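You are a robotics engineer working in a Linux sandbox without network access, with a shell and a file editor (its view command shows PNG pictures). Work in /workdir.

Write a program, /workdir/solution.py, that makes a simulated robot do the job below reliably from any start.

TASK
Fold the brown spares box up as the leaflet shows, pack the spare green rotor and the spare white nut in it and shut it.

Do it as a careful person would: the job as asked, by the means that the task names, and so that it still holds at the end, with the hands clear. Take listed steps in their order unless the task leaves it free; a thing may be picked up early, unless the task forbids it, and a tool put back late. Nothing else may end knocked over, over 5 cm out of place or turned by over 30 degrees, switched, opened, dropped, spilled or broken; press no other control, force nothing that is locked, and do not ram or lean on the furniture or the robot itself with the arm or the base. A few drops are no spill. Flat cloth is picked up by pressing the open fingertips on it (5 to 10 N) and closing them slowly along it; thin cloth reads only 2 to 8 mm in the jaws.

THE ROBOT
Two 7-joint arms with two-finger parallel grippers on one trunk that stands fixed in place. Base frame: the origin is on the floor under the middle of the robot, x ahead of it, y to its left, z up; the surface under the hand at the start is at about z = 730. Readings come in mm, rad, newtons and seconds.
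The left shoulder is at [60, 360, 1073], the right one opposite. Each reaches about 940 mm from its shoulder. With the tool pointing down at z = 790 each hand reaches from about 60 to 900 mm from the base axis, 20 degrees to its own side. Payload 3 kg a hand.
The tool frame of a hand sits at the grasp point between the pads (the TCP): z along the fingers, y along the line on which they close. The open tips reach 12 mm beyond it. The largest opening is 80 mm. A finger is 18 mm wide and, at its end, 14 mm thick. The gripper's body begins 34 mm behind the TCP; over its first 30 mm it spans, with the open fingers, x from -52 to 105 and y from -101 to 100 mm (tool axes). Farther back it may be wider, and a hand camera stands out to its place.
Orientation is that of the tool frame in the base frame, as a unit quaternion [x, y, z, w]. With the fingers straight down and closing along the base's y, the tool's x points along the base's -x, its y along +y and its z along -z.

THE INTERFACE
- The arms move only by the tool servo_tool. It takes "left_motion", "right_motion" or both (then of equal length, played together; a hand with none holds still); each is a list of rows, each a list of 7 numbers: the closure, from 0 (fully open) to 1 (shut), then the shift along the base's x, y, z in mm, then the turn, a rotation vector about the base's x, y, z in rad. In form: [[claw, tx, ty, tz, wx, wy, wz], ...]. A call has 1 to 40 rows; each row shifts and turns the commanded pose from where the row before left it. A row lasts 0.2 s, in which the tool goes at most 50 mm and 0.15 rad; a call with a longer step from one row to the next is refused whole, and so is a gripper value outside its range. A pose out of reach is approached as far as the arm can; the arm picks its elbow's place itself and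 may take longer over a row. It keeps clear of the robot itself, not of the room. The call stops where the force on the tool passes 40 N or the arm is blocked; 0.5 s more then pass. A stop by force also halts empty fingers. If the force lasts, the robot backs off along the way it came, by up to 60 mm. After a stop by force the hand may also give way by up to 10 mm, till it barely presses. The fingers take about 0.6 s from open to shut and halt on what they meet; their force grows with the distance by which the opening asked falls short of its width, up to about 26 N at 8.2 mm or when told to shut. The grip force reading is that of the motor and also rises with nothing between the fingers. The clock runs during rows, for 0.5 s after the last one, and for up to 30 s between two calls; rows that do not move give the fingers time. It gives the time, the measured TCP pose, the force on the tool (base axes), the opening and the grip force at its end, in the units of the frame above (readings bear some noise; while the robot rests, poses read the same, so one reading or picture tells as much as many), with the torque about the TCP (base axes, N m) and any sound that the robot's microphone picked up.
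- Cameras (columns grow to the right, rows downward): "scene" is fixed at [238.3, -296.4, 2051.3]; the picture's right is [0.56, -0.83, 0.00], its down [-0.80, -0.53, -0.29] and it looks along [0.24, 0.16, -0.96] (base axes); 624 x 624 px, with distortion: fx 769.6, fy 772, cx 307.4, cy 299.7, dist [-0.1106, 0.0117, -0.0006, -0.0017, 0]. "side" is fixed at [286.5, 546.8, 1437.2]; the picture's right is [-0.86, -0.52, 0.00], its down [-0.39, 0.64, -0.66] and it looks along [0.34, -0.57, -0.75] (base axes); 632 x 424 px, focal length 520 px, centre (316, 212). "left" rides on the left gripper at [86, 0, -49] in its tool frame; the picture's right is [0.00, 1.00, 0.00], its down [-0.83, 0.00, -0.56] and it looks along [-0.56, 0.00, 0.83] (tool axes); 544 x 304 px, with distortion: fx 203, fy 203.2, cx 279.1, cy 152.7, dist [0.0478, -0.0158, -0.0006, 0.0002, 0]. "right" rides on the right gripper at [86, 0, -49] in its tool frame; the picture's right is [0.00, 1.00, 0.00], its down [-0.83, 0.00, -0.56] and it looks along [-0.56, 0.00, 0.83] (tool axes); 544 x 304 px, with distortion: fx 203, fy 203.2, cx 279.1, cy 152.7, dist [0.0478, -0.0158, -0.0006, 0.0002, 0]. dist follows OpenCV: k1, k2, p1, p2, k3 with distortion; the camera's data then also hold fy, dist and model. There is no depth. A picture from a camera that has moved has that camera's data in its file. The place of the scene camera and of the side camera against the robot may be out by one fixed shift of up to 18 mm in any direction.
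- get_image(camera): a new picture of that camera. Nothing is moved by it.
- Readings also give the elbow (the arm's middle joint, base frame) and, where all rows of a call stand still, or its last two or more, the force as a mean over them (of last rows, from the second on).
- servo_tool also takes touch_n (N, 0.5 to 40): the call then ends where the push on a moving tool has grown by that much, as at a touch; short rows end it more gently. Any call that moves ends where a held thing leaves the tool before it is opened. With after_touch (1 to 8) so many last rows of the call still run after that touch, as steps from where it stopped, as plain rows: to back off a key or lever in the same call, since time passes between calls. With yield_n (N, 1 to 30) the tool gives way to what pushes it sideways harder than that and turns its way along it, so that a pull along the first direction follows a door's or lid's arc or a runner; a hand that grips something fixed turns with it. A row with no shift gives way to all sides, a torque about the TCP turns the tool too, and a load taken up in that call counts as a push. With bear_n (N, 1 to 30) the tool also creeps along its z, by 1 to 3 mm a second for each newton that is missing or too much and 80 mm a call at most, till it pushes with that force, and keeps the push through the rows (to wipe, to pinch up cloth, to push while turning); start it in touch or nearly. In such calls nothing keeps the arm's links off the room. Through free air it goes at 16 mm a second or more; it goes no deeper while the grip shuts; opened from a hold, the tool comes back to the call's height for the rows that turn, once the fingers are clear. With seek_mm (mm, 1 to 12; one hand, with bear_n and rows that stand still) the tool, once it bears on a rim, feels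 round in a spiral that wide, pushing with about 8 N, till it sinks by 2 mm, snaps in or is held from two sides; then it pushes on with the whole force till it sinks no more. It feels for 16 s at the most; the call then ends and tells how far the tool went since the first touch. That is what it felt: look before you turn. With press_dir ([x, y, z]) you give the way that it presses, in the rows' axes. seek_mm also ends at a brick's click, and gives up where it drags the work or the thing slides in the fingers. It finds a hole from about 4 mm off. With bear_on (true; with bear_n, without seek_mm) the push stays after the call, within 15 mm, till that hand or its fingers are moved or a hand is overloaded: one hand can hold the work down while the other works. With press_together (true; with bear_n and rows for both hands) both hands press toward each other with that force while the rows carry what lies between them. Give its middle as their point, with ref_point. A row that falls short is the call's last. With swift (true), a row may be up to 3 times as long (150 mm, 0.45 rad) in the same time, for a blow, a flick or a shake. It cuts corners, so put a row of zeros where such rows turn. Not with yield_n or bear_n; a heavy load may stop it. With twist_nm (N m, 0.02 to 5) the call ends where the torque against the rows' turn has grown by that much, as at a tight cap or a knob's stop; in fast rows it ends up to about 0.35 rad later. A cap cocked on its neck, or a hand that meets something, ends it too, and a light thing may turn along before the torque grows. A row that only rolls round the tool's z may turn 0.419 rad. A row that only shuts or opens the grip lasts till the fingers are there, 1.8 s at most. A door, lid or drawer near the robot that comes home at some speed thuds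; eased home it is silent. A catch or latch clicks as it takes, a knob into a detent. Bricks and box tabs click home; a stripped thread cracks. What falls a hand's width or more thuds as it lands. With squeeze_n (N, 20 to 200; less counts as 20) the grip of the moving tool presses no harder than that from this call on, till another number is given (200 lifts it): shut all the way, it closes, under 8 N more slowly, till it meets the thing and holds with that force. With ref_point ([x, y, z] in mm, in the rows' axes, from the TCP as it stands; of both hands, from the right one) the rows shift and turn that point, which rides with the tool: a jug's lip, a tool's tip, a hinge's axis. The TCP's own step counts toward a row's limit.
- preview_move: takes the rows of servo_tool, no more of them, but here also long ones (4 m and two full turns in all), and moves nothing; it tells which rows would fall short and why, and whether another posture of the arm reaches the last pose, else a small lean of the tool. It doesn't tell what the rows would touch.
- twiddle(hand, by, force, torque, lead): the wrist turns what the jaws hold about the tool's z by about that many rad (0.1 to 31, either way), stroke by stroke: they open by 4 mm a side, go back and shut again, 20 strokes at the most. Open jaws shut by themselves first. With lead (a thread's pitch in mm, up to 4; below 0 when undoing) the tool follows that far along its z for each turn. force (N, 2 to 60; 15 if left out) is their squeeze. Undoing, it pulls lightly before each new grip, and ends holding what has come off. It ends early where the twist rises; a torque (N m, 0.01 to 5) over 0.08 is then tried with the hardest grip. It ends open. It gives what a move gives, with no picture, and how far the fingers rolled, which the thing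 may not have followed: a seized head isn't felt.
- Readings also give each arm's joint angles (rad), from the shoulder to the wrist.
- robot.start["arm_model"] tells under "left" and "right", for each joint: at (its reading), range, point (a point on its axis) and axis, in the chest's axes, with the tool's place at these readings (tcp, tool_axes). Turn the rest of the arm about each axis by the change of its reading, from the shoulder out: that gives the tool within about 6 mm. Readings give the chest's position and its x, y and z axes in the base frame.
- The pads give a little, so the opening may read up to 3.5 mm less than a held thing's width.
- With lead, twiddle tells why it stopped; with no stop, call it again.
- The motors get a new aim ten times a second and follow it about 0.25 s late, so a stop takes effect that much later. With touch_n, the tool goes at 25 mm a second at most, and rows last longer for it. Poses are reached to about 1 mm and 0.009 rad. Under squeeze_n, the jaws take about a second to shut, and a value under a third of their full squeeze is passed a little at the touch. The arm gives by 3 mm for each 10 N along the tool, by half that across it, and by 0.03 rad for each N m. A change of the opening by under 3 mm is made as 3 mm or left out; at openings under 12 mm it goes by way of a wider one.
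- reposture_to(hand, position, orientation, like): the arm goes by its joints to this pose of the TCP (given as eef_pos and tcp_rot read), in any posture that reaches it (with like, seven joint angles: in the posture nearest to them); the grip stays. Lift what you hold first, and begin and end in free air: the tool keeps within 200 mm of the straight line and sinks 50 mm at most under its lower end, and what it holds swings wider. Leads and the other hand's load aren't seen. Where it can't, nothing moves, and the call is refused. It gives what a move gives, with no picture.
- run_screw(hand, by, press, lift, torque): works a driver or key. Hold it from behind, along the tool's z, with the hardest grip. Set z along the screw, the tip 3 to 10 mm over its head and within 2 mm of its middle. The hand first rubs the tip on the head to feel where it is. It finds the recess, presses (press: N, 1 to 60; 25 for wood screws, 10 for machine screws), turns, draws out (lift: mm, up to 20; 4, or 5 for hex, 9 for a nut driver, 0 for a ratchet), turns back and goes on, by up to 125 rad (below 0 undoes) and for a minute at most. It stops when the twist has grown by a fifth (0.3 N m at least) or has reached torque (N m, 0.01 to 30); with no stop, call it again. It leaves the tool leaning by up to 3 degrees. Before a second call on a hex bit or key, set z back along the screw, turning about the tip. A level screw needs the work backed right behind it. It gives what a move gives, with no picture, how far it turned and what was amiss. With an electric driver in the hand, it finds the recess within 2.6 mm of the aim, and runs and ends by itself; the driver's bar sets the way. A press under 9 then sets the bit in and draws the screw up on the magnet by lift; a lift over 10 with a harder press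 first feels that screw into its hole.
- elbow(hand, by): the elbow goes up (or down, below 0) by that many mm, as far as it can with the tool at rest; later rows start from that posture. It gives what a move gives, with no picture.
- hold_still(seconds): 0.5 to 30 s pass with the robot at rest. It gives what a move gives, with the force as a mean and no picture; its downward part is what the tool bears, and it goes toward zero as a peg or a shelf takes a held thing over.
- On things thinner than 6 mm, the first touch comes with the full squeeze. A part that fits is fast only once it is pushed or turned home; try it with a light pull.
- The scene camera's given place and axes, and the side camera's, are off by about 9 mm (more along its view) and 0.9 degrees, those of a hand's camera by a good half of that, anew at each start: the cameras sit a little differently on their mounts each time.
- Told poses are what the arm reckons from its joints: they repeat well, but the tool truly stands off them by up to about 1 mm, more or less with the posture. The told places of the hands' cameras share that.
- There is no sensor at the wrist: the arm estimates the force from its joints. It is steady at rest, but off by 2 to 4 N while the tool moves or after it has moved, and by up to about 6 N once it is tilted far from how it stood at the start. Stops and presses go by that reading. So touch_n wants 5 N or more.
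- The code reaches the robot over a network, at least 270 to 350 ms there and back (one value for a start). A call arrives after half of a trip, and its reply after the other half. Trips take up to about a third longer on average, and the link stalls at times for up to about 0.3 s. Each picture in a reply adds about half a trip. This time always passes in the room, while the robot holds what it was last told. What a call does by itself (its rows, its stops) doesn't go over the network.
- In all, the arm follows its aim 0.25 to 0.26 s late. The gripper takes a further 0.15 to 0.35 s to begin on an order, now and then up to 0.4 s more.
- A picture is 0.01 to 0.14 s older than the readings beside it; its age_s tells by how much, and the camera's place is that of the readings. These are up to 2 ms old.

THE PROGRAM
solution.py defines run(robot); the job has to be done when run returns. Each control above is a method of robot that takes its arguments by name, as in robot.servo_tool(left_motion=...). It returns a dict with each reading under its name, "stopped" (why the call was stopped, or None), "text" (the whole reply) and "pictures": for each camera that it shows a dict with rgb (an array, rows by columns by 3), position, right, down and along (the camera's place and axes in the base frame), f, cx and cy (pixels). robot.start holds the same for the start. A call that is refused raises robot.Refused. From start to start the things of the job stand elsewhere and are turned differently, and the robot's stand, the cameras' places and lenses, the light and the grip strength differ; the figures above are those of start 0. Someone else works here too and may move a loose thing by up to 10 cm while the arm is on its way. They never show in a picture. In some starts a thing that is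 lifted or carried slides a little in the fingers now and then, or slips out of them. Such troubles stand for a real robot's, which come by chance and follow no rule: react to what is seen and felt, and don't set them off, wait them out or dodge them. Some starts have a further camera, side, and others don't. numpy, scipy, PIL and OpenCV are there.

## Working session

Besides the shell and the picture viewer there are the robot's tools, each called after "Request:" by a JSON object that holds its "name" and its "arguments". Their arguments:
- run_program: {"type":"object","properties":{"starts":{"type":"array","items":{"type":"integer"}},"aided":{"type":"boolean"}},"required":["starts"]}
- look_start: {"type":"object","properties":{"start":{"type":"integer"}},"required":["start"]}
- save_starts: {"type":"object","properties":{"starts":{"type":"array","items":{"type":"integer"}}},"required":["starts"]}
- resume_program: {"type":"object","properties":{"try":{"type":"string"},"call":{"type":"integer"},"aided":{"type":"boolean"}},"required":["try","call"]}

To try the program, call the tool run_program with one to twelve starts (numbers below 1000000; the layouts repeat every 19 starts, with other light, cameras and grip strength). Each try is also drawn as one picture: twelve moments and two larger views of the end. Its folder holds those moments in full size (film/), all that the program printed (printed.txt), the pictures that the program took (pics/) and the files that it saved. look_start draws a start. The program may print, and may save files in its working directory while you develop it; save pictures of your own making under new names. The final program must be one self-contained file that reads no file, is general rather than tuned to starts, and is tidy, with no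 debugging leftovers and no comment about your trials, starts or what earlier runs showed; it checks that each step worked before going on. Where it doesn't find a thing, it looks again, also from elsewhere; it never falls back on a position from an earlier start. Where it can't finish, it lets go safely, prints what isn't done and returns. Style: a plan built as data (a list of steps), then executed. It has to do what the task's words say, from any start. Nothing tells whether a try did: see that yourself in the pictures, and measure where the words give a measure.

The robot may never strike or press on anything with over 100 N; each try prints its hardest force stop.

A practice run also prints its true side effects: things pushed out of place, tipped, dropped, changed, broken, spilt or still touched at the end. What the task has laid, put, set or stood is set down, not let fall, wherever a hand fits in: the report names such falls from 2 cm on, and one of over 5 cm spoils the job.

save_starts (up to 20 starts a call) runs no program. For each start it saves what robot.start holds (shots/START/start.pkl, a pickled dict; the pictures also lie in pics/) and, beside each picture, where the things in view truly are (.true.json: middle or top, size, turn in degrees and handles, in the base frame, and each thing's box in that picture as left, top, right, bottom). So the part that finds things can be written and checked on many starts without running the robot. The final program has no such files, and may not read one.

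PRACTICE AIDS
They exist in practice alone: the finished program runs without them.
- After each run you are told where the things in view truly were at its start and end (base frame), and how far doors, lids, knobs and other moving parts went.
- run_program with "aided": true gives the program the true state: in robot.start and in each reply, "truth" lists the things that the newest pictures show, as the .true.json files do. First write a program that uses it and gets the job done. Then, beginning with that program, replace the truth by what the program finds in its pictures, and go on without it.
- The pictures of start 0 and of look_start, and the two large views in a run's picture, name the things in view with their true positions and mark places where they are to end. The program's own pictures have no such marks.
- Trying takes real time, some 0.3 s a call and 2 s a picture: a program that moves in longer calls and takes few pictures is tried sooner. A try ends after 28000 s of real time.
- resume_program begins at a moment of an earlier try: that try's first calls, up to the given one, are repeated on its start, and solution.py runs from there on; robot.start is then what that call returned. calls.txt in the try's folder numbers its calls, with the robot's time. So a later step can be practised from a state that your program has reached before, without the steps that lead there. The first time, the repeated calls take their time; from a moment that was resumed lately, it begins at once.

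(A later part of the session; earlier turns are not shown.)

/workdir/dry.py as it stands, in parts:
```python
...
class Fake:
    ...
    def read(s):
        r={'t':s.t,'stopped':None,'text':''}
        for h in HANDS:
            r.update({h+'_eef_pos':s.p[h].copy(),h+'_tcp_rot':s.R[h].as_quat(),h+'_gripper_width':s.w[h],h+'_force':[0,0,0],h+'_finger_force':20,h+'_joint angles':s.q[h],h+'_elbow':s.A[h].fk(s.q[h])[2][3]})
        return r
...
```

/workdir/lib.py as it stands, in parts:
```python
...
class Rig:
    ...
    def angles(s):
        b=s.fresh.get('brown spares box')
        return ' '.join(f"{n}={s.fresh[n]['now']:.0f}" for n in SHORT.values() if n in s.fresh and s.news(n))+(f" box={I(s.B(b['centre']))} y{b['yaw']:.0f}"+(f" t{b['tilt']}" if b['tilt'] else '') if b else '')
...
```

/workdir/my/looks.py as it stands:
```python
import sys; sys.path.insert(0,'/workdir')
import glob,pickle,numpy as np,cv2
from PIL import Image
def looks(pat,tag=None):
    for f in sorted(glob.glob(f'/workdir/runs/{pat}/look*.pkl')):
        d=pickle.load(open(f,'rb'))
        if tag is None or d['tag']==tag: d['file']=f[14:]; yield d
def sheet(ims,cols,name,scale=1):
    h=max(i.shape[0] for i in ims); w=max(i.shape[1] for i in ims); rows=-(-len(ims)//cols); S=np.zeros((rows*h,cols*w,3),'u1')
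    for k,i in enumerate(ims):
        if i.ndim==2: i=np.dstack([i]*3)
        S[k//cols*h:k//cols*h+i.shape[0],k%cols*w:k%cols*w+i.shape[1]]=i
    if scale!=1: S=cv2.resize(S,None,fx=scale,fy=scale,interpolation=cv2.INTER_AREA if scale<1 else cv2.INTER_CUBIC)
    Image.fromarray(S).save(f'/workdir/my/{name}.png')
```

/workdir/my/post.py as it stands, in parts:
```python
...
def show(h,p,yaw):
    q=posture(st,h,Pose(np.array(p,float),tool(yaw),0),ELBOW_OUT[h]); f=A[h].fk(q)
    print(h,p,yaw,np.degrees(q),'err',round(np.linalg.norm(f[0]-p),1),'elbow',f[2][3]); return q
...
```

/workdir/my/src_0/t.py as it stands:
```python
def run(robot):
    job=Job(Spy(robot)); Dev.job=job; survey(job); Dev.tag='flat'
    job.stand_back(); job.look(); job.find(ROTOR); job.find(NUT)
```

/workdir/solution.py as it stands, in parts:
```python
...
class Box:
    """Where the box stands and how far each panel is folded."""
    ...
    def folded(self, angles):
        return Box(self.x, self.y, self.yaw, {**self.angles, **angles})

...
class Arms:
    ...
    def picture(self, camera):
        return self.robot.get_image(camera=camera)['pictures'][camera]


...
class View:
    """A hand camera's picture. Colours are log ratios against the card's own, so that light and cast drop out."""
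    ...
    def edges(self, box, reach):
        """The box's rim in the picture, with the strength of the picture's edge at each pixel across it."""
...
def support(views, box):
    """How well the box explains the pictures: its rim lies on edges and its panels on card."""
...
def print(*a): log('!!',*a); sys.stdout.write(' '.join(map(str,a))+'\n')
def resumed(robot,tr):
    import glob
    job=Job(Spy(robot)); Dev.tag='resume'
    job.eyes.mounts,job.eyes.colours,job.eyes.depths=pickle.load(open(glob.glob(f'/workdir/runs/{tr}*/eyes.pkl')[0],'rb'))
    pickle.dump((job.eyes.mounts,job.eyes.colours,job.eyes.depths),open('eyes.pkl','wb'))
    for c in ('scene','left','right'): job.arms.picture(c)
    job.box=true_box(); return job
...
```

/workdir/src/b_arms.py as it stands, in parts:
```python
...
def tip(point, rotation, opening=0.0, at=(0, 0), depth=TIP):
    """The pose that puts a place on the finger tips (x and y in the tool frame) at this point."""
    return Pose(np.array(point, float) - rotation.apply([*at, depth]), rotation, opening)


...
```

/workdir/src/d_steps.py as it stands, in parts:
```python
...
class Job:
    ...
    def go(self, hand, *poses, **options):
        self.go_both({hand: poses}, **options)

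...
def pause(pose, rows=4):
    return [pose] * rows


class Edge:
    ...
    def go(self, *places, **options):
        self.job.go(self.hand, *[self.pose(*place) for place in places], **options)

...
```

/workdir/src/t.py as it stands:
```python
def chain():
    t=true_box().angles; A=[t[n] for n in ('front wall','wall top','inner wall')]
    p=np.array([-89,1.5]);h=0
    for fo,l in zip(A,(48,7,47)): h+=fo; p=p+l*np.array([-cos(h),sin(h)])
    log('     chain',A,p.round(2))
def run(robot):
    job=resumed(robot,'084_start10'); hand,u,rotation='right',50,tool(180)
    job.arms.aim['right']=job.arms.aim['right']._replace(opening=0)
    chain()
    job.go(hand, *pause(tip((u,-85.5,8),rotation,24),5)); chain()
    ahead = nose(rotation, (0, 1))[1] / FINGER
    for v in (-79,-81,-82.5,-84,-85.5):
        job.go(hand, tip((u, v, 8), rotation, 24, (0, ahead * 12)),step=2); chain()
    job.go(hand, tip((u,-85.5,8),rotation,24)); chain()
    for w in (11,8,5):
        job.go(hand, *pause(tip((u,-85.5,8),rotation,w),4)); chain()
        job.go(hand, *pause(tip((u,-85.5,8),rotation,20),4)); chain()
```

Request:
{"name": "resume_program", "arguments": {"try": "084_start10", "call": 174, "aided": true}}

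```text
start 10: the program ran to its end; ended at 406 s after 18 calls; force stops 0; side effects: spares box is still touched; spares box lid is still touched; picture: runs/086_start10/film.png
truly, at the start (base frame, mm): brown spares box middle [409.0, -62.0, 731.0], turned -19.0 degrees; spare green rotor middle [390.0, -334.0, 746.0], turned 105.0 degrees; brown spares box inside top [410.0, -60.0, 733.0], turned -19.0 degrees; spare white nut middle [481.0, -363.0, 743.0], turned 75.0 degrees; brown spares box right side middle [524.0, -101.0, 731.0], turned to 0.0 degrees (shut 90.0, open 0.0); brown spares box right back ear middle [560.0, 6.0, 731.0], turned to 0.0 degrees (shut 90.0, open 0.0); brown spares box back wall middle [446.0, 45.0, 731.0], turned to -0.0 degrees (shut 90.0, open 0.0); brown spares box front wall middle [373.0, -169.0, 731.0], turned to -0.0 degrees (shut 90.0, open 0.0); brown spares box right front ear middle [486.0, -210.0, 731.0], turned to -0.0 degrees (shut 90.0, open 0.0); grey tray middle [421.0, -348.0, 735.0], turned 75.0 degrees; brown spares box right lid wing middle [587.0, 115.0, 731.0], turned to 0.0 degrees (shut 90.0, open 0.0); brown spares box lid middle [481.0, 147.0, 731.0], turned to 0.0 degrees (shut 90.0, open 0.0); brown spares box left side middle [295.0, -23.0, 731.0], turned to 0.0 degrees (shut 90.0, open 0.0); brown spares box left back ear middle [332.0, 84.0, 731.0], turned to 0.0 degrees (shut 90.0, open 0.0); brown spares box wall top middle [364.0, -195.0, 731.0], turned to -0.0 degrees (shut 90.0, open 0.0); brown spares box inner wall middle [355.0, -221.0, 731.0], turned to 0.0 degrees (shut 90.0, open 0.0)
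truly, at the end (base frame, mm): brown spares box middle [459.0, 3.0, 732.0], turned -1.0 degrees; spare green rotor middle [390.0, -334.0, 746.0], turned 105.0 degrees; brown spares box inside top [459.0, 5.0, 733.0], turned -1.0 degrees; brown spares box right front ear middle [525.0, -84.0, 756.0], turned to 89.6 degrees (shut 90.0, open 0.0); brown spares box back wall middle [460.0, 117.0, 731.0], turned to -0.0 degrees (shut 90.0, open 0.0); brown spares box front wall middle [457.0, -86.0, 756.0], turned to 89.8 degrees (shut 90.0, open 0.0); brown spares box inner wall middle [457.0, -79.0, 758.0], turned to 108.6 degrees (shut 90.0, open 0.0); brown spares box wall top middle [457.0, -83.0, 781.0], turned to 69.7 degrees (shut 90.0, open 0.0); brown spares box left back ear middle [354.0, 116.0, 755.0], turned to -20.4 degrees (shut 90.0, open 0.0); brown spares box right side middle [556.0, 2.0, 756.0], turned to 88.3 degrees (shut 90.0, open 0.0); brown spares box lid middle [462.0, 225.0, 731.0], turned to 0.0 degrees (shut 90.0, open 0.0); brown spares box right back ear middle [560.0, 114.0, 755.0], turned to -5.5 degrees (shut 90.0, open 0.0); brown spares box left lid wing middle [352.0, 229.0, 732.0], turned to 0.1 degrees (shut 90.0, open 0.0); brown spares box left side middle [361.0, 5.0, 756.0], turned to 88.3 degrees (shut 90.0, open 0.0); brown spares box right lid wing middle [573.0, 226.0, 732.0], turned to 0.1 degrees (shut 90.0, open 0.0); brown spares box lid flap middle [464.0, 328.0, 732.0], turned to 0.1 degrees (shut 90.0, open 0.0)
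truly, parts that move: brown spares box right side turns from 90 (shut) to 0 (open) degrees: 0 at the start, 0 to 88.4 on the way, 88.3 at the end; brown spares box right back ear turns from 90 (shut) to 0 (open) degrees: 0 at the start, -5.5 to 0 on the way, -5.5 at the end; brown spares box back wall turns from 90 (shut) to 0 (open) degrees: -0 at the start, -0 to -0 on the way, -0 at the end; brown spares box front wall turns from 90 (shut) to 0 (open) degrees: -0 at the start, -0 to 90 on the way, 89.8 at the end; brown spares box right front ear turns from 90 (shut) to 0 (open) degrees: -0 at the start, -0 to 89.6 on the way, 89.6 at the end; brown spares box right lid wing turns from 90 (shut) to 0 (open) degrees: 0 at the start, 0 to 0.1 on the way, 0.1 at the end; brown spares box lid turns from 90 (shut) to 0 (open) degrees: 0 at the start, 0 to 0 on the way, 0 at the end; brown spares box left side turns from 90 (shut) to 0 (open) degrees: 0 at the start, 0 to 88.4 on the way, 88.3 at the end
```

```bash
cd /workdir && my/L | cut -c1-150
```

```text
/workdir/runs/086_start10
     chain [90.0, 70.8, 109.3] [-82.47   4.8 ]
[385] run  (l F 0,4,26) R 50,-84,20 e 0,2,0 F 0,-1,0 w24.2 | FW=90 WT=70 IW=109 RS=88 RF=90 RB=-6 LS=88 LB=-20
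     chain [89.8, 69.7, 108.6] [-81.05   4.98]
[386] run  R 50,-89,20 e 0,2,0 F 0,1,-1 w24.2 |
     chain [89.8, 69.7, 108.5] [-80.97   4.98]
[387] run  R 50,-91,20 e 0,2,0 F 0,1,-1 w24.2 |
     chain [89.8, 69.7, 108.5] [-80.97   4.98]
[388] run  R 50,-92,20 e 0,3,1 F -1,2,1 w24.7 |
     chain [89.8, 69.7, 108.5] [-80.97   4.98]
[389] run  R 50,-92,20 e 0,4,1 F 0,5,-1 w25.0 |
     chain [89.8, 69.7, 108.5] [-80.97   4.98]
[390] run  R 50,-94,20 e 0,4,0 F 0,8,-3 w25.2 |
     chain [89.8, 69.7, 108.5] [-80.97   4.98]
[391] run  R 50,-85,20 e 0,1,0 F -2,1,-1 w24.2 |
     chain [89.8, 69.7, 108.5] [-80.97   4.98]
[394] run  (l F 0,0,1) R 50,-86,20 e 0,-1,0 F -1,0,-1 w14.4 stopped in row 4 (right hand): the held thing left the tool; the commanded pose is now the
[395] run  L -20,122,15 e 0,0,0 F 0,1,1 |
[396] run  R 50,-86,20 e 0,-1,0 F -1,0,-1 w11.3 |
     chain [89.8, 69.6, 108.7] [-81.06   4.99]
[398] run  R 50,-86,20 e 0,0,0 F -1,-1,-1 w20.2 |
     chain [89.8, 69.7, 108.6] [-81.05   4.98]
[400] run  R 50,-86,20 e 0,-1,0 F 0,-2,-2 w9.4 |
     chain [89.9, 71.1, 109.0] [-82.47   4.78]
[402] run  R 50,-86,20 e 0,0,0 F 0,0,-2 w20.4 |
     chain [89.8, 69.7, 108.5] [-80.97   4.98]
[404] run  R 50,-86,20 e 0,0,0 F -1,-1,-2 w9.1 | WT=71
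     chain [89.9, 71.2, 108.9] [-82.46   4.77]
[406] run  R 50,-86,20 e 0,0,0 F -1,-1,-2 w20.4 | WT=70
     chain [89.8, 69.7, 108.6] [-81.05   4.98]
```

```bash
cd /workdir && python3 - <<'E'
s=open('src/t.py').read()
s=s[:s.index("    for v in (-79")]+'''    for z in (6,4,2):
        job.go(hand, tip((u, -85.5, z), rotation, 24),step=2); chain()
    job.go(hand, *pause(tip((u,-85.5,2),rotation),4)); chain()
    for z in (-2,-5):
        job.go(hand, tip((u, -85.5, z), rotation),step=2); chain()
    job.go(hand, *pause(tip((u,-85.5,-2),rotation,20),4)); chain()
'''
open('src/t.py','w').write(s)
E
./B t
```

```text
(no output)
```

Request:
{"name": "resume_program", "arguments": {"try": "084_start10", "call": 174, "aided": true}}

```text
start 10: the program ran to its end; ended at 394 s after 11 calls; force stops 0; side effects: spares box is still touched; spares box lid is still touched; spares box roll is still touched; picture: runs/087_start10/film.png
truly, at the start (base frame, mm): brown spares box middle [409.0, -62.0, 731.0], turned -19.0 degrees; spare green rotor middle [390.0, -334.0, 746.0], turned 105.0 degrees; brown spares box inside top [410.0, -60.0, 733.0], turned -19.0 degrees; spare white nut middle [481.0, -363.0, 743.0], turned 75.0 degrees; brown spares box right side middle [524.0, -101.0, 731.0], turned to 0.0 degrees (shut 90.0, open 0.0); brown spares box right back ear middle [560.0, 6.0, 731.0], turned to 0.0 degrees (shut 90.0, open 0.0); brown spares box back wall middle [446.0, 45.0, 731.0], turned to -0.0 degrees (shut 90.0, open 0.0); brown spares box front wall middle [373.0, -169.0, 731.0], turned to -0.0 degrees (shut 90.0, open 0.0); brown spares box right front ear middle [486.0, -210.0, 731.0], turned to -0.0 degrees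 (shut 90.0, open 0.0); grey tray middle [421.0, -348.0, 735.0], turned 75.0 degrees; brown spares box right lid wing middle [587.0, 115.0, 731.0], turned to 0.0 degrees (shut 90.0, open 0.0); brown spares box lid middle [481.0, 147.0, 731.0], turned to 0.0 degrees (shut 90.0, open 0.0); brown spares box left side middle [295.0, -23.0, 731.0], turned to 0.0 degrees (shut 90.0, open 0.0); brown spares box left back ear middle [332.0, 84.0, 731.0], turned to 0.0 degrees (shut 90.0, open 0.0); brown spares box wall top middle [364.0, -195.0, 731.0], turned to -0.0 degrees (shut 90.0, open 0.0); brown spares box inner wall middle [355.0, -221.0, 731.0], turned to 0.0 degrees (shut 90.0, open 0.0)
truly, at the end (base frame, mm): brown spares box middle [459.0, 3.0, 731.0], turned -1.0 degrees; spare green rotor middle [390.0, -334.0, 746.0], turned 105.0 degrees; brown spares box inside top [459.0, 5.0, 733.0], turned -1.0 degrees; brown spares box right front ear middle [526.0, -84.0, 756.0], turned to 90.1 degrees (shut 90.0, open 0.0); brown spares box back wall middle [460.0, 116.0, 731.0], turned to -0.0 degrees (shut 90.0, open 0.0); brown spares box inner wall middle [458.0, -79.0, 756.0], turned to 91.8 degrees (shut 90.0, open 0.0); brown spares box front wall middle [458.0, -86.0, 756.0], turned to 90.6 degrees (shut 90.0, open 0.0); brown spares box wall top middle [458.0, -82.0, 780.0], turned to 87.3 degrees (shut 90.0, open 0.0); brown spares box left back ear middle [354.0, 115.0, 755.0], turned to -20.4 degrees (shut 90.0, open 0.0); brown spares box right side middle [556.0, 2.0, 756.0], turned to 89.1 degrees (shut 90.0, open 0.0); brown spares box lid middle [461.0, 224.0, 731.0], turned to 0.0 degrees (shut 90.0, open 0.0); brown spares box right back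 ear middle [560.0, 114.0, 755.0], turned to -5.5 degrees (shut 90.0, open 0.0); brown spares box left lid wing middle [351.0, 228.0, 732.0], turned to 0.1 degrees (shut 90.0, open 0.0); brown spares box left side middle [362.0, 4.0, 756.0], turned to 89.1 degrees (shut 90.0, open 0.0); brown spares box right lid wing middle [572.0, 226.0, 732.0], turned to 0.1 degrees (shut 90.0, open 0.0); brown spares box lid flap middle [463.0, 328.0, 732.0], turned to 0.0 degrees (shut 90.0, open 0.0)
truly, parts that move: brown spares box right side turns from 90 (shut) to 0 (open) degrees: 0 at the start, 0 to 89.1 on the way, 89.1 at the end; brown spares box right back ear turns from 90 (shut) to 0 (open) degrees: 0 at the start, -5.5 to 0 on the way, -5.5 at the end; brown spares box back wall turns from 90 (shut) to 0 (open) degrees: -0 at the start, -0 to -0 on the way, -0 at the end; brown spares box front wall turns from 90 (shut) to 0 (open) degrees: -0 at the start, -0 to 90.6 on the way, 90.6 at the end; brown spares box right front ear turns from 90 (shut) to 0 (open) degrees: -0 at the start, -0 to 90.1 on the way, 90.1 at the end; brown spares box right lid wing turns from 90 (shut) to 0 (open) degrees: 0 at the start, 0 to 0.1 on the way, 0.1 at the end; brown spares box lid turns from 90 (shut) to 0 (open) degrees: 0 at the start, 0 to 0 on the way, 0 at the end; brown spares box left side turns from 90 (shut) to 0 (open) degrees: 0 at the start, 0 to 89.1 on the way, 89.1 at the end
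```

```bash
cd /workdir && my/L | cut -c1-150
```

```text
/workdir/runs/087_start10
     chain [90.0, 70.8, 109.3] [-82.47   4.8 ]
[385] run  (l F 0,4,26) R 50,-85,20 e 0,1,0 F -1,0,0 w24.2 | FW=90 WT=70 IW=108 RS=88 RF=90 RB=-6 LS=88 LB=-20
     chain [89.8, 69.7, 108.5] [-80.97   4.98]
[386] run  R 50,-84,19 e 0,1,1 F -1,-1,3 w24.2 | R:body-WT-1 R:body-IW-1
     chain [89.8, 69.7, 108.4] [-80.89   4.98]
[387] run  R 50,-84,19 e 0,1,3 F -1,-2,8 w24.2 | R:body-WT-1 R:body-IW-1
     chain [89.8, 69.7, 108.4] [-80.89   4.98]
[388] run  R 50,-84,18 e 0,1,5 F -3,-3,13 w24.2 | R:body-WT-1 R:body-IW-1
     chain [89.8, 69.7, 108.3] [-80.81   4.99]
[390] run  R 50,-86,18 e 0,0,5 F -3,-6,13 w9.1 | WT=71 R:body-WT-1 R:body-IW-1
     chain [90.0, 71.2, 109.0] [-82.54   4.76]
[391] run  R 50,-86,18 e 0,0,9 F -7,-10,24 w9.1 | R:body-WT-1 R:body-IW-1
     chain [90.2, 71.3, 108.8] [-82.44   4.72]
[392] run  R 50,-86,18 e 0,0,12 F -8,-11,29 w9.1 | R:body-WT-1 R:body-IW-1
     chain [90.3, 72.3, 107.9] [-82.48   4.59]
[394] run  R 50,-85,17 e 0,1,7 F -4,-6,18 w20.2 heard: click, click | WT=87 IW=92 R:body-FW-0 R:body-WT-1 R:body-IW-1
     chain [90.6, 87.0, 92.1] [-81.26   2.79]
```

```bash
cd /workdir && cat > my/show.py <<'E'
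# show(look dict): pictures with the fitted (red) and the true (green) rim
import sys; sys.path[:0]=['/workdir','/workdir/my']
from looks import *
import solution as S
def views(d):
    m,c,_=pickle.load(open('/workdir/runs/'+d['file'].split('/')[0]+'/eyes.pkl','rb'))
    return [S.View(p,m[h],c[h]) for p,h in zip(d['pics'],S.HANDS)]
def draw(v,boxes,k=2):
    im=cv2.resize(v.picture['rgb'],None,fx=k,fy=k,interpolation=cv2.INTER_CUBIC)
    for b,col in zip(boxes,((255,0,0),(0,255,0))):
        e=v.edges(b,1)
        for p in e.pixels[e.weights>0]: cv2.circle(im,tuple(int(k*(x+.5)) for x in p),1,col,-1)
    return im
E
python3 - <<'E'
import sys; sys.path[:0]=['/workdir/my']
from show import *
d=list(looks('084_start10','stand the near side up'))[2]
V=views(d); f,t=S.Box(*d['fit']),S.Box(*d['true'])
print(d['fit'][:3],d['true'][:3],f.angles['near side'],t.angles['near side'],S.support(V,f),S.support(V,t),S.support(V,f.folded({'near side':74})))
sheet([draw(v,[f,t])[:500,150:950] for v in V],2,'a')
E
```

```text
(np.float64(415.2497752598424), np.float64(-67.39038530182835), np.float64(-21.66166388576741)) (416.0, -68.0, -21.756087568637504) 21.0 73.9 1062.092136477063 1061.1227517139891 1058.4049681505023
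```

View /workdir/my/a.png

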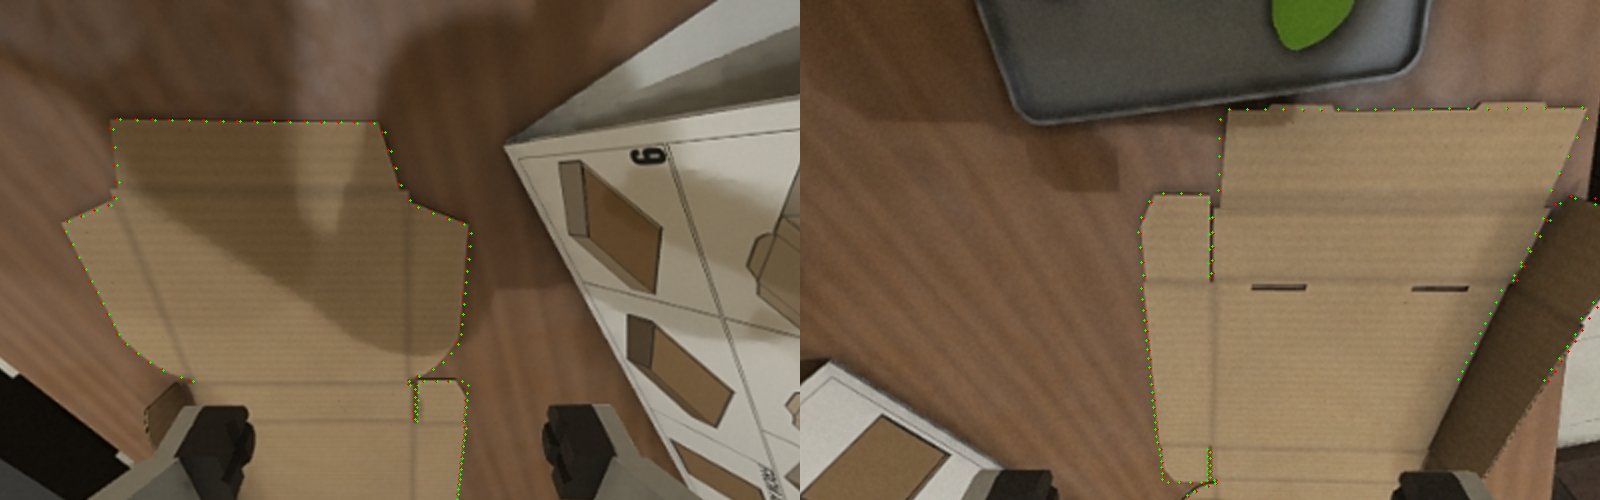

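```bash
cd /workdir && grep -E "\] (engage|pry)|\] pin" runs/084_start10/log.txt | cut -c1-150 | head -32; echo; grep -hE "\] (pry)" runs/084_start18/log.txt | cut -c1-120
```

```text
[26] pin  R 55,-24,16 e 1,0,9 F 1,-3,19 | box=2,0 y0
[27] pin  R 55,-24,16 e 2,1,11 F 0,0,24 | box=2,0 y0
[33] engage  L -138,48,16 e -1,0,5 F -1,2,14 | box=2,0 y0
[35] engage  L -165,48,15 e 0,0,0 F 0,2,0 | box=2,0 y0
[36] engage  L -165,48,14 e 0,0,0 F 0,2,-1 | box=2,0 y0
[38] engage  L -156,47,15 e -3,0,0 F -8,2,1 | box=2,0 y0
[40] pry  L -153,48,22 e -27,0,-31 F -1,1,1 (r F -1,1,0) stopped in row 5 (right hand): the force on the tool passed its limit at 40 N | box=4,-2 y-1
[41] pry  R 56,-24,16 e 3,1,11 F 0,-1,27 | box=5,-1 y-1
[43] pry  L -126,48,53 e 0,0,0 F 0,1,-1 | box=5,-1 y-1
[44] pry  L -166,48,52 e 0,1,0 F 0,1,0 | box=5,-1 y-1
[73] pin  R 54,-24,16 e 1,1,9 F -1,-3,20 | box=2,0 y-0
[80] engage  L -137,48,17 e 0,1,5 F -1,2,14 | box=2,0 y-0
[82] engage  L -165,47,16 e 0,-1,0 F -1,0,0 | box=2,0 y-0
[83] engage  L -165,47,14 e 0,0,0 F 0,1,-1 | box=2,0 y-0
[85] engage  L -156,48,14 e -3,0,0 F -7,2,2 | box=2,0 y-0
[87] pry  L -151,48,29 e -24,1,-24 F 0,0,-1 (r F -1,1,-1) stopped in row 6 (right hand): the force on the tool passed its limit at 40 N | LS=3 box=7,-
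[89] pry  R 55,-24,16 e 2,0,9 F 2,-2,22 | box=7,-2 y-1
[90] pry  L -126,47,53 e 0,0,0 F 0,1,0 | box=7,-2 y-1
[92] pry  L -166,47,52 e 0,0,1 F 2,0,1 | box=7,-2 y-1
[120] pin  R 54,-24,16 e 1,1,9 F -2,-1,21 | box=2,-1 y0
[127] engage  L -137,47,17 e 0,0,5 F -2,3,14 | LS=-0 box=2,-1 y0
[129] engage  L -165,47,16 e 0,0,0 F 0,1,0 | LS=3 box=2,-1 y0
[130] engage  L -165,47,14 e 0,0,0 F 0,2,0 | box=2,-1 y0
[131] engage  L -155,48,14 e -2,0,0 F -7,0,1 | box=2,-1 y-0
[134] pry  L -129,48,54 e -3,1,1 F -9,5,4 (r F 3,-3,23) | LS=59 box=5,0 y-1
[135] pry  L -165,47,52 e 0,0,0 F -1,1,-2 | LS=26 box=5,0 y-1
[165] pin  R 54,-24,16 e 1,1,9 F -1,-1,20 |
[171] engage  L -137,48,17 e 0,0,5 F -4,3,12 | L:body-LS-3 L:cam-LB-2
[174] engage  L -165,47,16 e 0,0,1 F -2,2,4 | L:body-LS-3
[175] engage  L -165,47,16 e 0,0,3 F -3,2,6 | L:body-LS-3
[176] engage  L -164,47,16 e 1,0,4 F -3,3,11 | L:body-LS-3
[177] engage  L -164,47,16 e 1,0,5 F -3,2,13 | L:body-LS-3

[42] pry  (l F 6,0,25) R -131,-48,54 e -4,-1,1 F -12,1,6 | LS=57 box=3,1 y1
[43] pry  R -167,-47,51 e 0,0,0 F 2,1,0 | LS=25 box=3,1 y1
[114] pry  R 131,-51,56 e 4,-4,2 F 8,-4,1 | RS=59 box=-2,-2 y-1
[116] pry  R 167,-48,52 e 0,-1,0 F 0,1,-2 | RS=27 box=-2,-2 y-1
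[344] pry  L 120,273,49 e 3,2,3 F 9,1,7 | RW=62 box=1,1 y1
[346] pry  L 153,270,46 e 0,0,1 F 1,-1,0 | RW=28 box=1,1 y1
[392] pry  L -121,271,47 e -3,1,1 F -7,4,6 (r F 3,1,20) | LW=58
[393] pry  L -154,270,46 e 0,0,0 F 2,-1,0 | LW=26
[439] pry  L 0,337,47 e 0,4,4 F -1,12,11 | FL=62
[440] pry  L 0,368,46 e 0,0,1 F 1,-1,1 | FL=29
```

```bash
cd /workdir && awk '/== raise/,0' runs/084_start18/log.txt | cut -c1-175; cat dry.py | head -50 | cut -c1-160
```

```text
== raise the back wall
  reposture
[556] reach  R -90,-31,72 e 0,0,0 F 0,1,0 |
[558] pin  R -90,-32,62 e 1,1,7 F 1,4,19 |
  reposture
[563] reach  L -26,306,28 e -1,0,0 F 2,1,0 w55.8 |
[566] raise_back_wall  L -25,306,28 e 0,0,0 F 1,1,-1 w2.9 | FL=90
[570] lead  L -25,233,174 e 0,0,1 F 1,2,1 w2.9 | BW=31 LID=16 FL=67
[574] lead  L -25,89,236 e 0,1,1 F 3,1,4 w2.9 | BW=74 LID=14 FL=43
[579] lead  L -25,244,163 e 0,0,0 F 3,-1,2 w2.9 | BW=36 LID=5 FL=74
[582] let_go  L -26,219,217 e -1,0,0 F 1,1,2 w55.6 | BW=25 LID=2
[584] lift_off  L -25,299,218 e 0,1,1 F 0,-1,2 w55.6 R -92,-33,125 e 0,0,0 F -2,1,-1 |
  reposture
  reposture
[591] stand_back  L 1,300,192 e 0,0,0 F 2,-1,0 R 1,-140,191 e 0,0,0 F -2,2,2 |
>> at 509,15 y-1.2 err 0.7,-0.0,-0.1 BW=27(25) LID=-1(2) FL=81(74) q0.97 clicks 2
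== shut the lid
  reposture
[604] reach  R -15,-83,74 e 0,0,0 F 1,1,0 w59.8 |
[606] pin  R -16,-83,66 e 1,1,8 F -3,5,20 w60.1 |
[608] shut_lid  L 29,287,70 e -1,0,0 F 2,-1,3 w0.8 |
[615] shut_lid  L 30,35,167 e 0,1,0 F 2,2,2 w0.8 | BW=90 LID=31 box=-1,0 y1 t1
[618] shut_lid  R -15,-144,83 e 0,-1,0 F 0,2,3 w59.8 | LID=29 box=-1,-6 y-1
[621] shut_lid  L 30,-16,98 e 0,1,0 F 1,1,2 | LID=70 box=2,-9 y-1
[623] shut_lid  R -15,-88,81 e 0,-1,0 F -1,-1,1 w59.8 | FL=118 box=2,-9 y-1
[625] shut_lid  L 30,-19,84 e 0,1,1 F 1,3,3 R -15,-91,69 e 0,-1,0 F 0,-1,1 w59.8 | LID=79 FL=121 box=2,-8 y-1
[627] shut_lid  R -15,-128,97 e 0,0,0 F -1,1,-1 w59.8 | FL=95 box=2,-9 y-1
[630] shut_lid  L 29,-23,63 e -1,0,2 F 2,-3,6 | LID=92 FL=88 box=2,-9 y-1
[632] shut_lid  L 30,-22,90 e 0,1,0 F 1,-1,2 | box=2,-9 y-1
[634] lift_off  L 30,58,126 e 0,1,1 F 1,-2,2 R -15,-128,125 e 0,0,0 F -1,1,0 w59.8 | box=2,-9 y-1
  reposture
  reposture
[640] stand_back  L 1,300,192 e 0,0,0 F 1,0,1 R 2,-140,192 e 0,0,0 F 0,2,0 | box=2,-9 y-1
>> at 510,6 y-2.0 err -0.2,-0.4,0.3 BW=96(89) LID=85(93) q0.96 clicks 2
!! The box is folded, packed and shut.
"""kinematic dry run of the steps: arm gap, hand gap, elbows, reach, hand-card clearance"""
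import numpy; numpy.set_printoptions(precision=0,suppress=True,linewidth=200)
import sys,pickle,numpy as np,traceback
sys.path.insert(0,'/workdir')
import kin,card
src=''.join(open(f'/workdir/src/{p}.py').read() for p in ('a_head','b_arms','c_vision','d_steps','e_plan','dev'))
exec(compile(src,'sol','exec'))
import os
SPLAY=float(os.environ.get('SP',SPLAY))
st=pickle.load(open('/workdir/shots/0/start.pkl','rb'))
def swivel(A,q,p,R,d):
    pc,Rc,P,Ax=A.fk(q); J=A.jac(pc,P,Ax); J[3:]*=300; n=np.linalg.svd(J)[2][-1]
    if (A.fk(q+1e-3*n)[2][3]-P[3])[1]*d<0: n=-n
    return A.ik(p,R,q+0.06*n,n=2)[0]
import os
EL={'left':float(os.environ.get('EL',520)),'right':float(os.environ.get('ER',-400))}
class Fake:
    def posture(s):
        for h in HANDS:
            for i in range(80):
                e=EL[h]-s.A[h].fk(s.q[h])[2][3][1]
                if abs(e)<8: break
                s.q[h]=swivel(s.A[h],s.q[h],s.p[h],s.R[h].as_matrix(),np.sign(e))
    def __init__(s):
        s.start=st; s.A=Dev.arms; s.q={h:np.array(st[h+'_joint angles']) for h in HANDS}
        s.p={h:np.array(st[h+'_eef_pos'],float) for h in HANDS}; s.R={h:Rotation.from_quat(st[h+'_tcp_rot']) for h in HANDS}; s.w={h:80. for h in HANDS}; s.t=0;
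    def reset(s): s.worst={'gap':(999,''),'hand':(999,''),'reach':(0,''),'elbowR':(0,''),'elbowL':(0,''),'lim':(9,''),'sink':(0,'')}
    def read(s):
        r={'t':s.t,'stopped':None,'text':''}
        for h in HANDS:
            r.update({h+'_eef_pos':s.p[h].copy(),h+'_tcp_rot':s.R[h].as_quat(),h+'_gripper_width':s.w[h],h+'_force':[0,0,0],h+'_finger_force':20,h+'_joint angle
        return r
    Refused=KeyError
    def upd(s,key,v,low,note):
        if (v<s.worst[key][0]) if low else (v>s.worst[key][0]): s.worst[key]=(v,note)
    def reposture_to(s,hand,position,orientation,like):
        where='fly'+hand[0]+'<'+[f for f in traceback.extract_stack()[:-1] if f.name not in('fly','hover','reach','<listcomp>')][-1].name
        h=hand; q0=s.q[h]; p0=s.p[h]; p1=np.array(position); q1=np.array(like); s.t+=2.5
        s.upd('reach',np.linalg.norm(s.A[h].fk(q1)[0]-p1),False,where)
        for k in np.linspace(0,1,9):
            s.q[h]=q0+(q1-q0)*k; p,R,P,_=s.A[h].fk(s.q[h]); s.p[h]=p; s.R[h]=Rotation.from_matrix(R)
            g,nm=kin.arm_gap(s.A,s.q); s.upd('gap',g,True,where+':'+nm); s.upd('elbow'+h[0].upper(),abs(P[3][1]),False,where)
            s.upd('sink',min(p0[2],p1[2])-p[2],False,where)
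            if np.linalg.norm(s.p['left']-s.p['right'])<260: s.upd('hand',kin.hand_gap(*[(s.p[h],s.R[h].as_matrix(),s.w[h]) for h in HANDS]),True,where)
        if '-f' in sys.argv: print('   ',where.ljust(16),p1,np.degrees(q1),P[3])
        s.p[h]=p1; s.R[h]=Rotation.from_quat(orientation)
        return s.read()
    def elbow(s,**k): return s.read()
    def servo_tool(s,**k):
        f=[f for f in traceback.extract_stack()[:-1] if f.name not in('go','go_both','play','<listcomp>')][-1]; where=f.name
```

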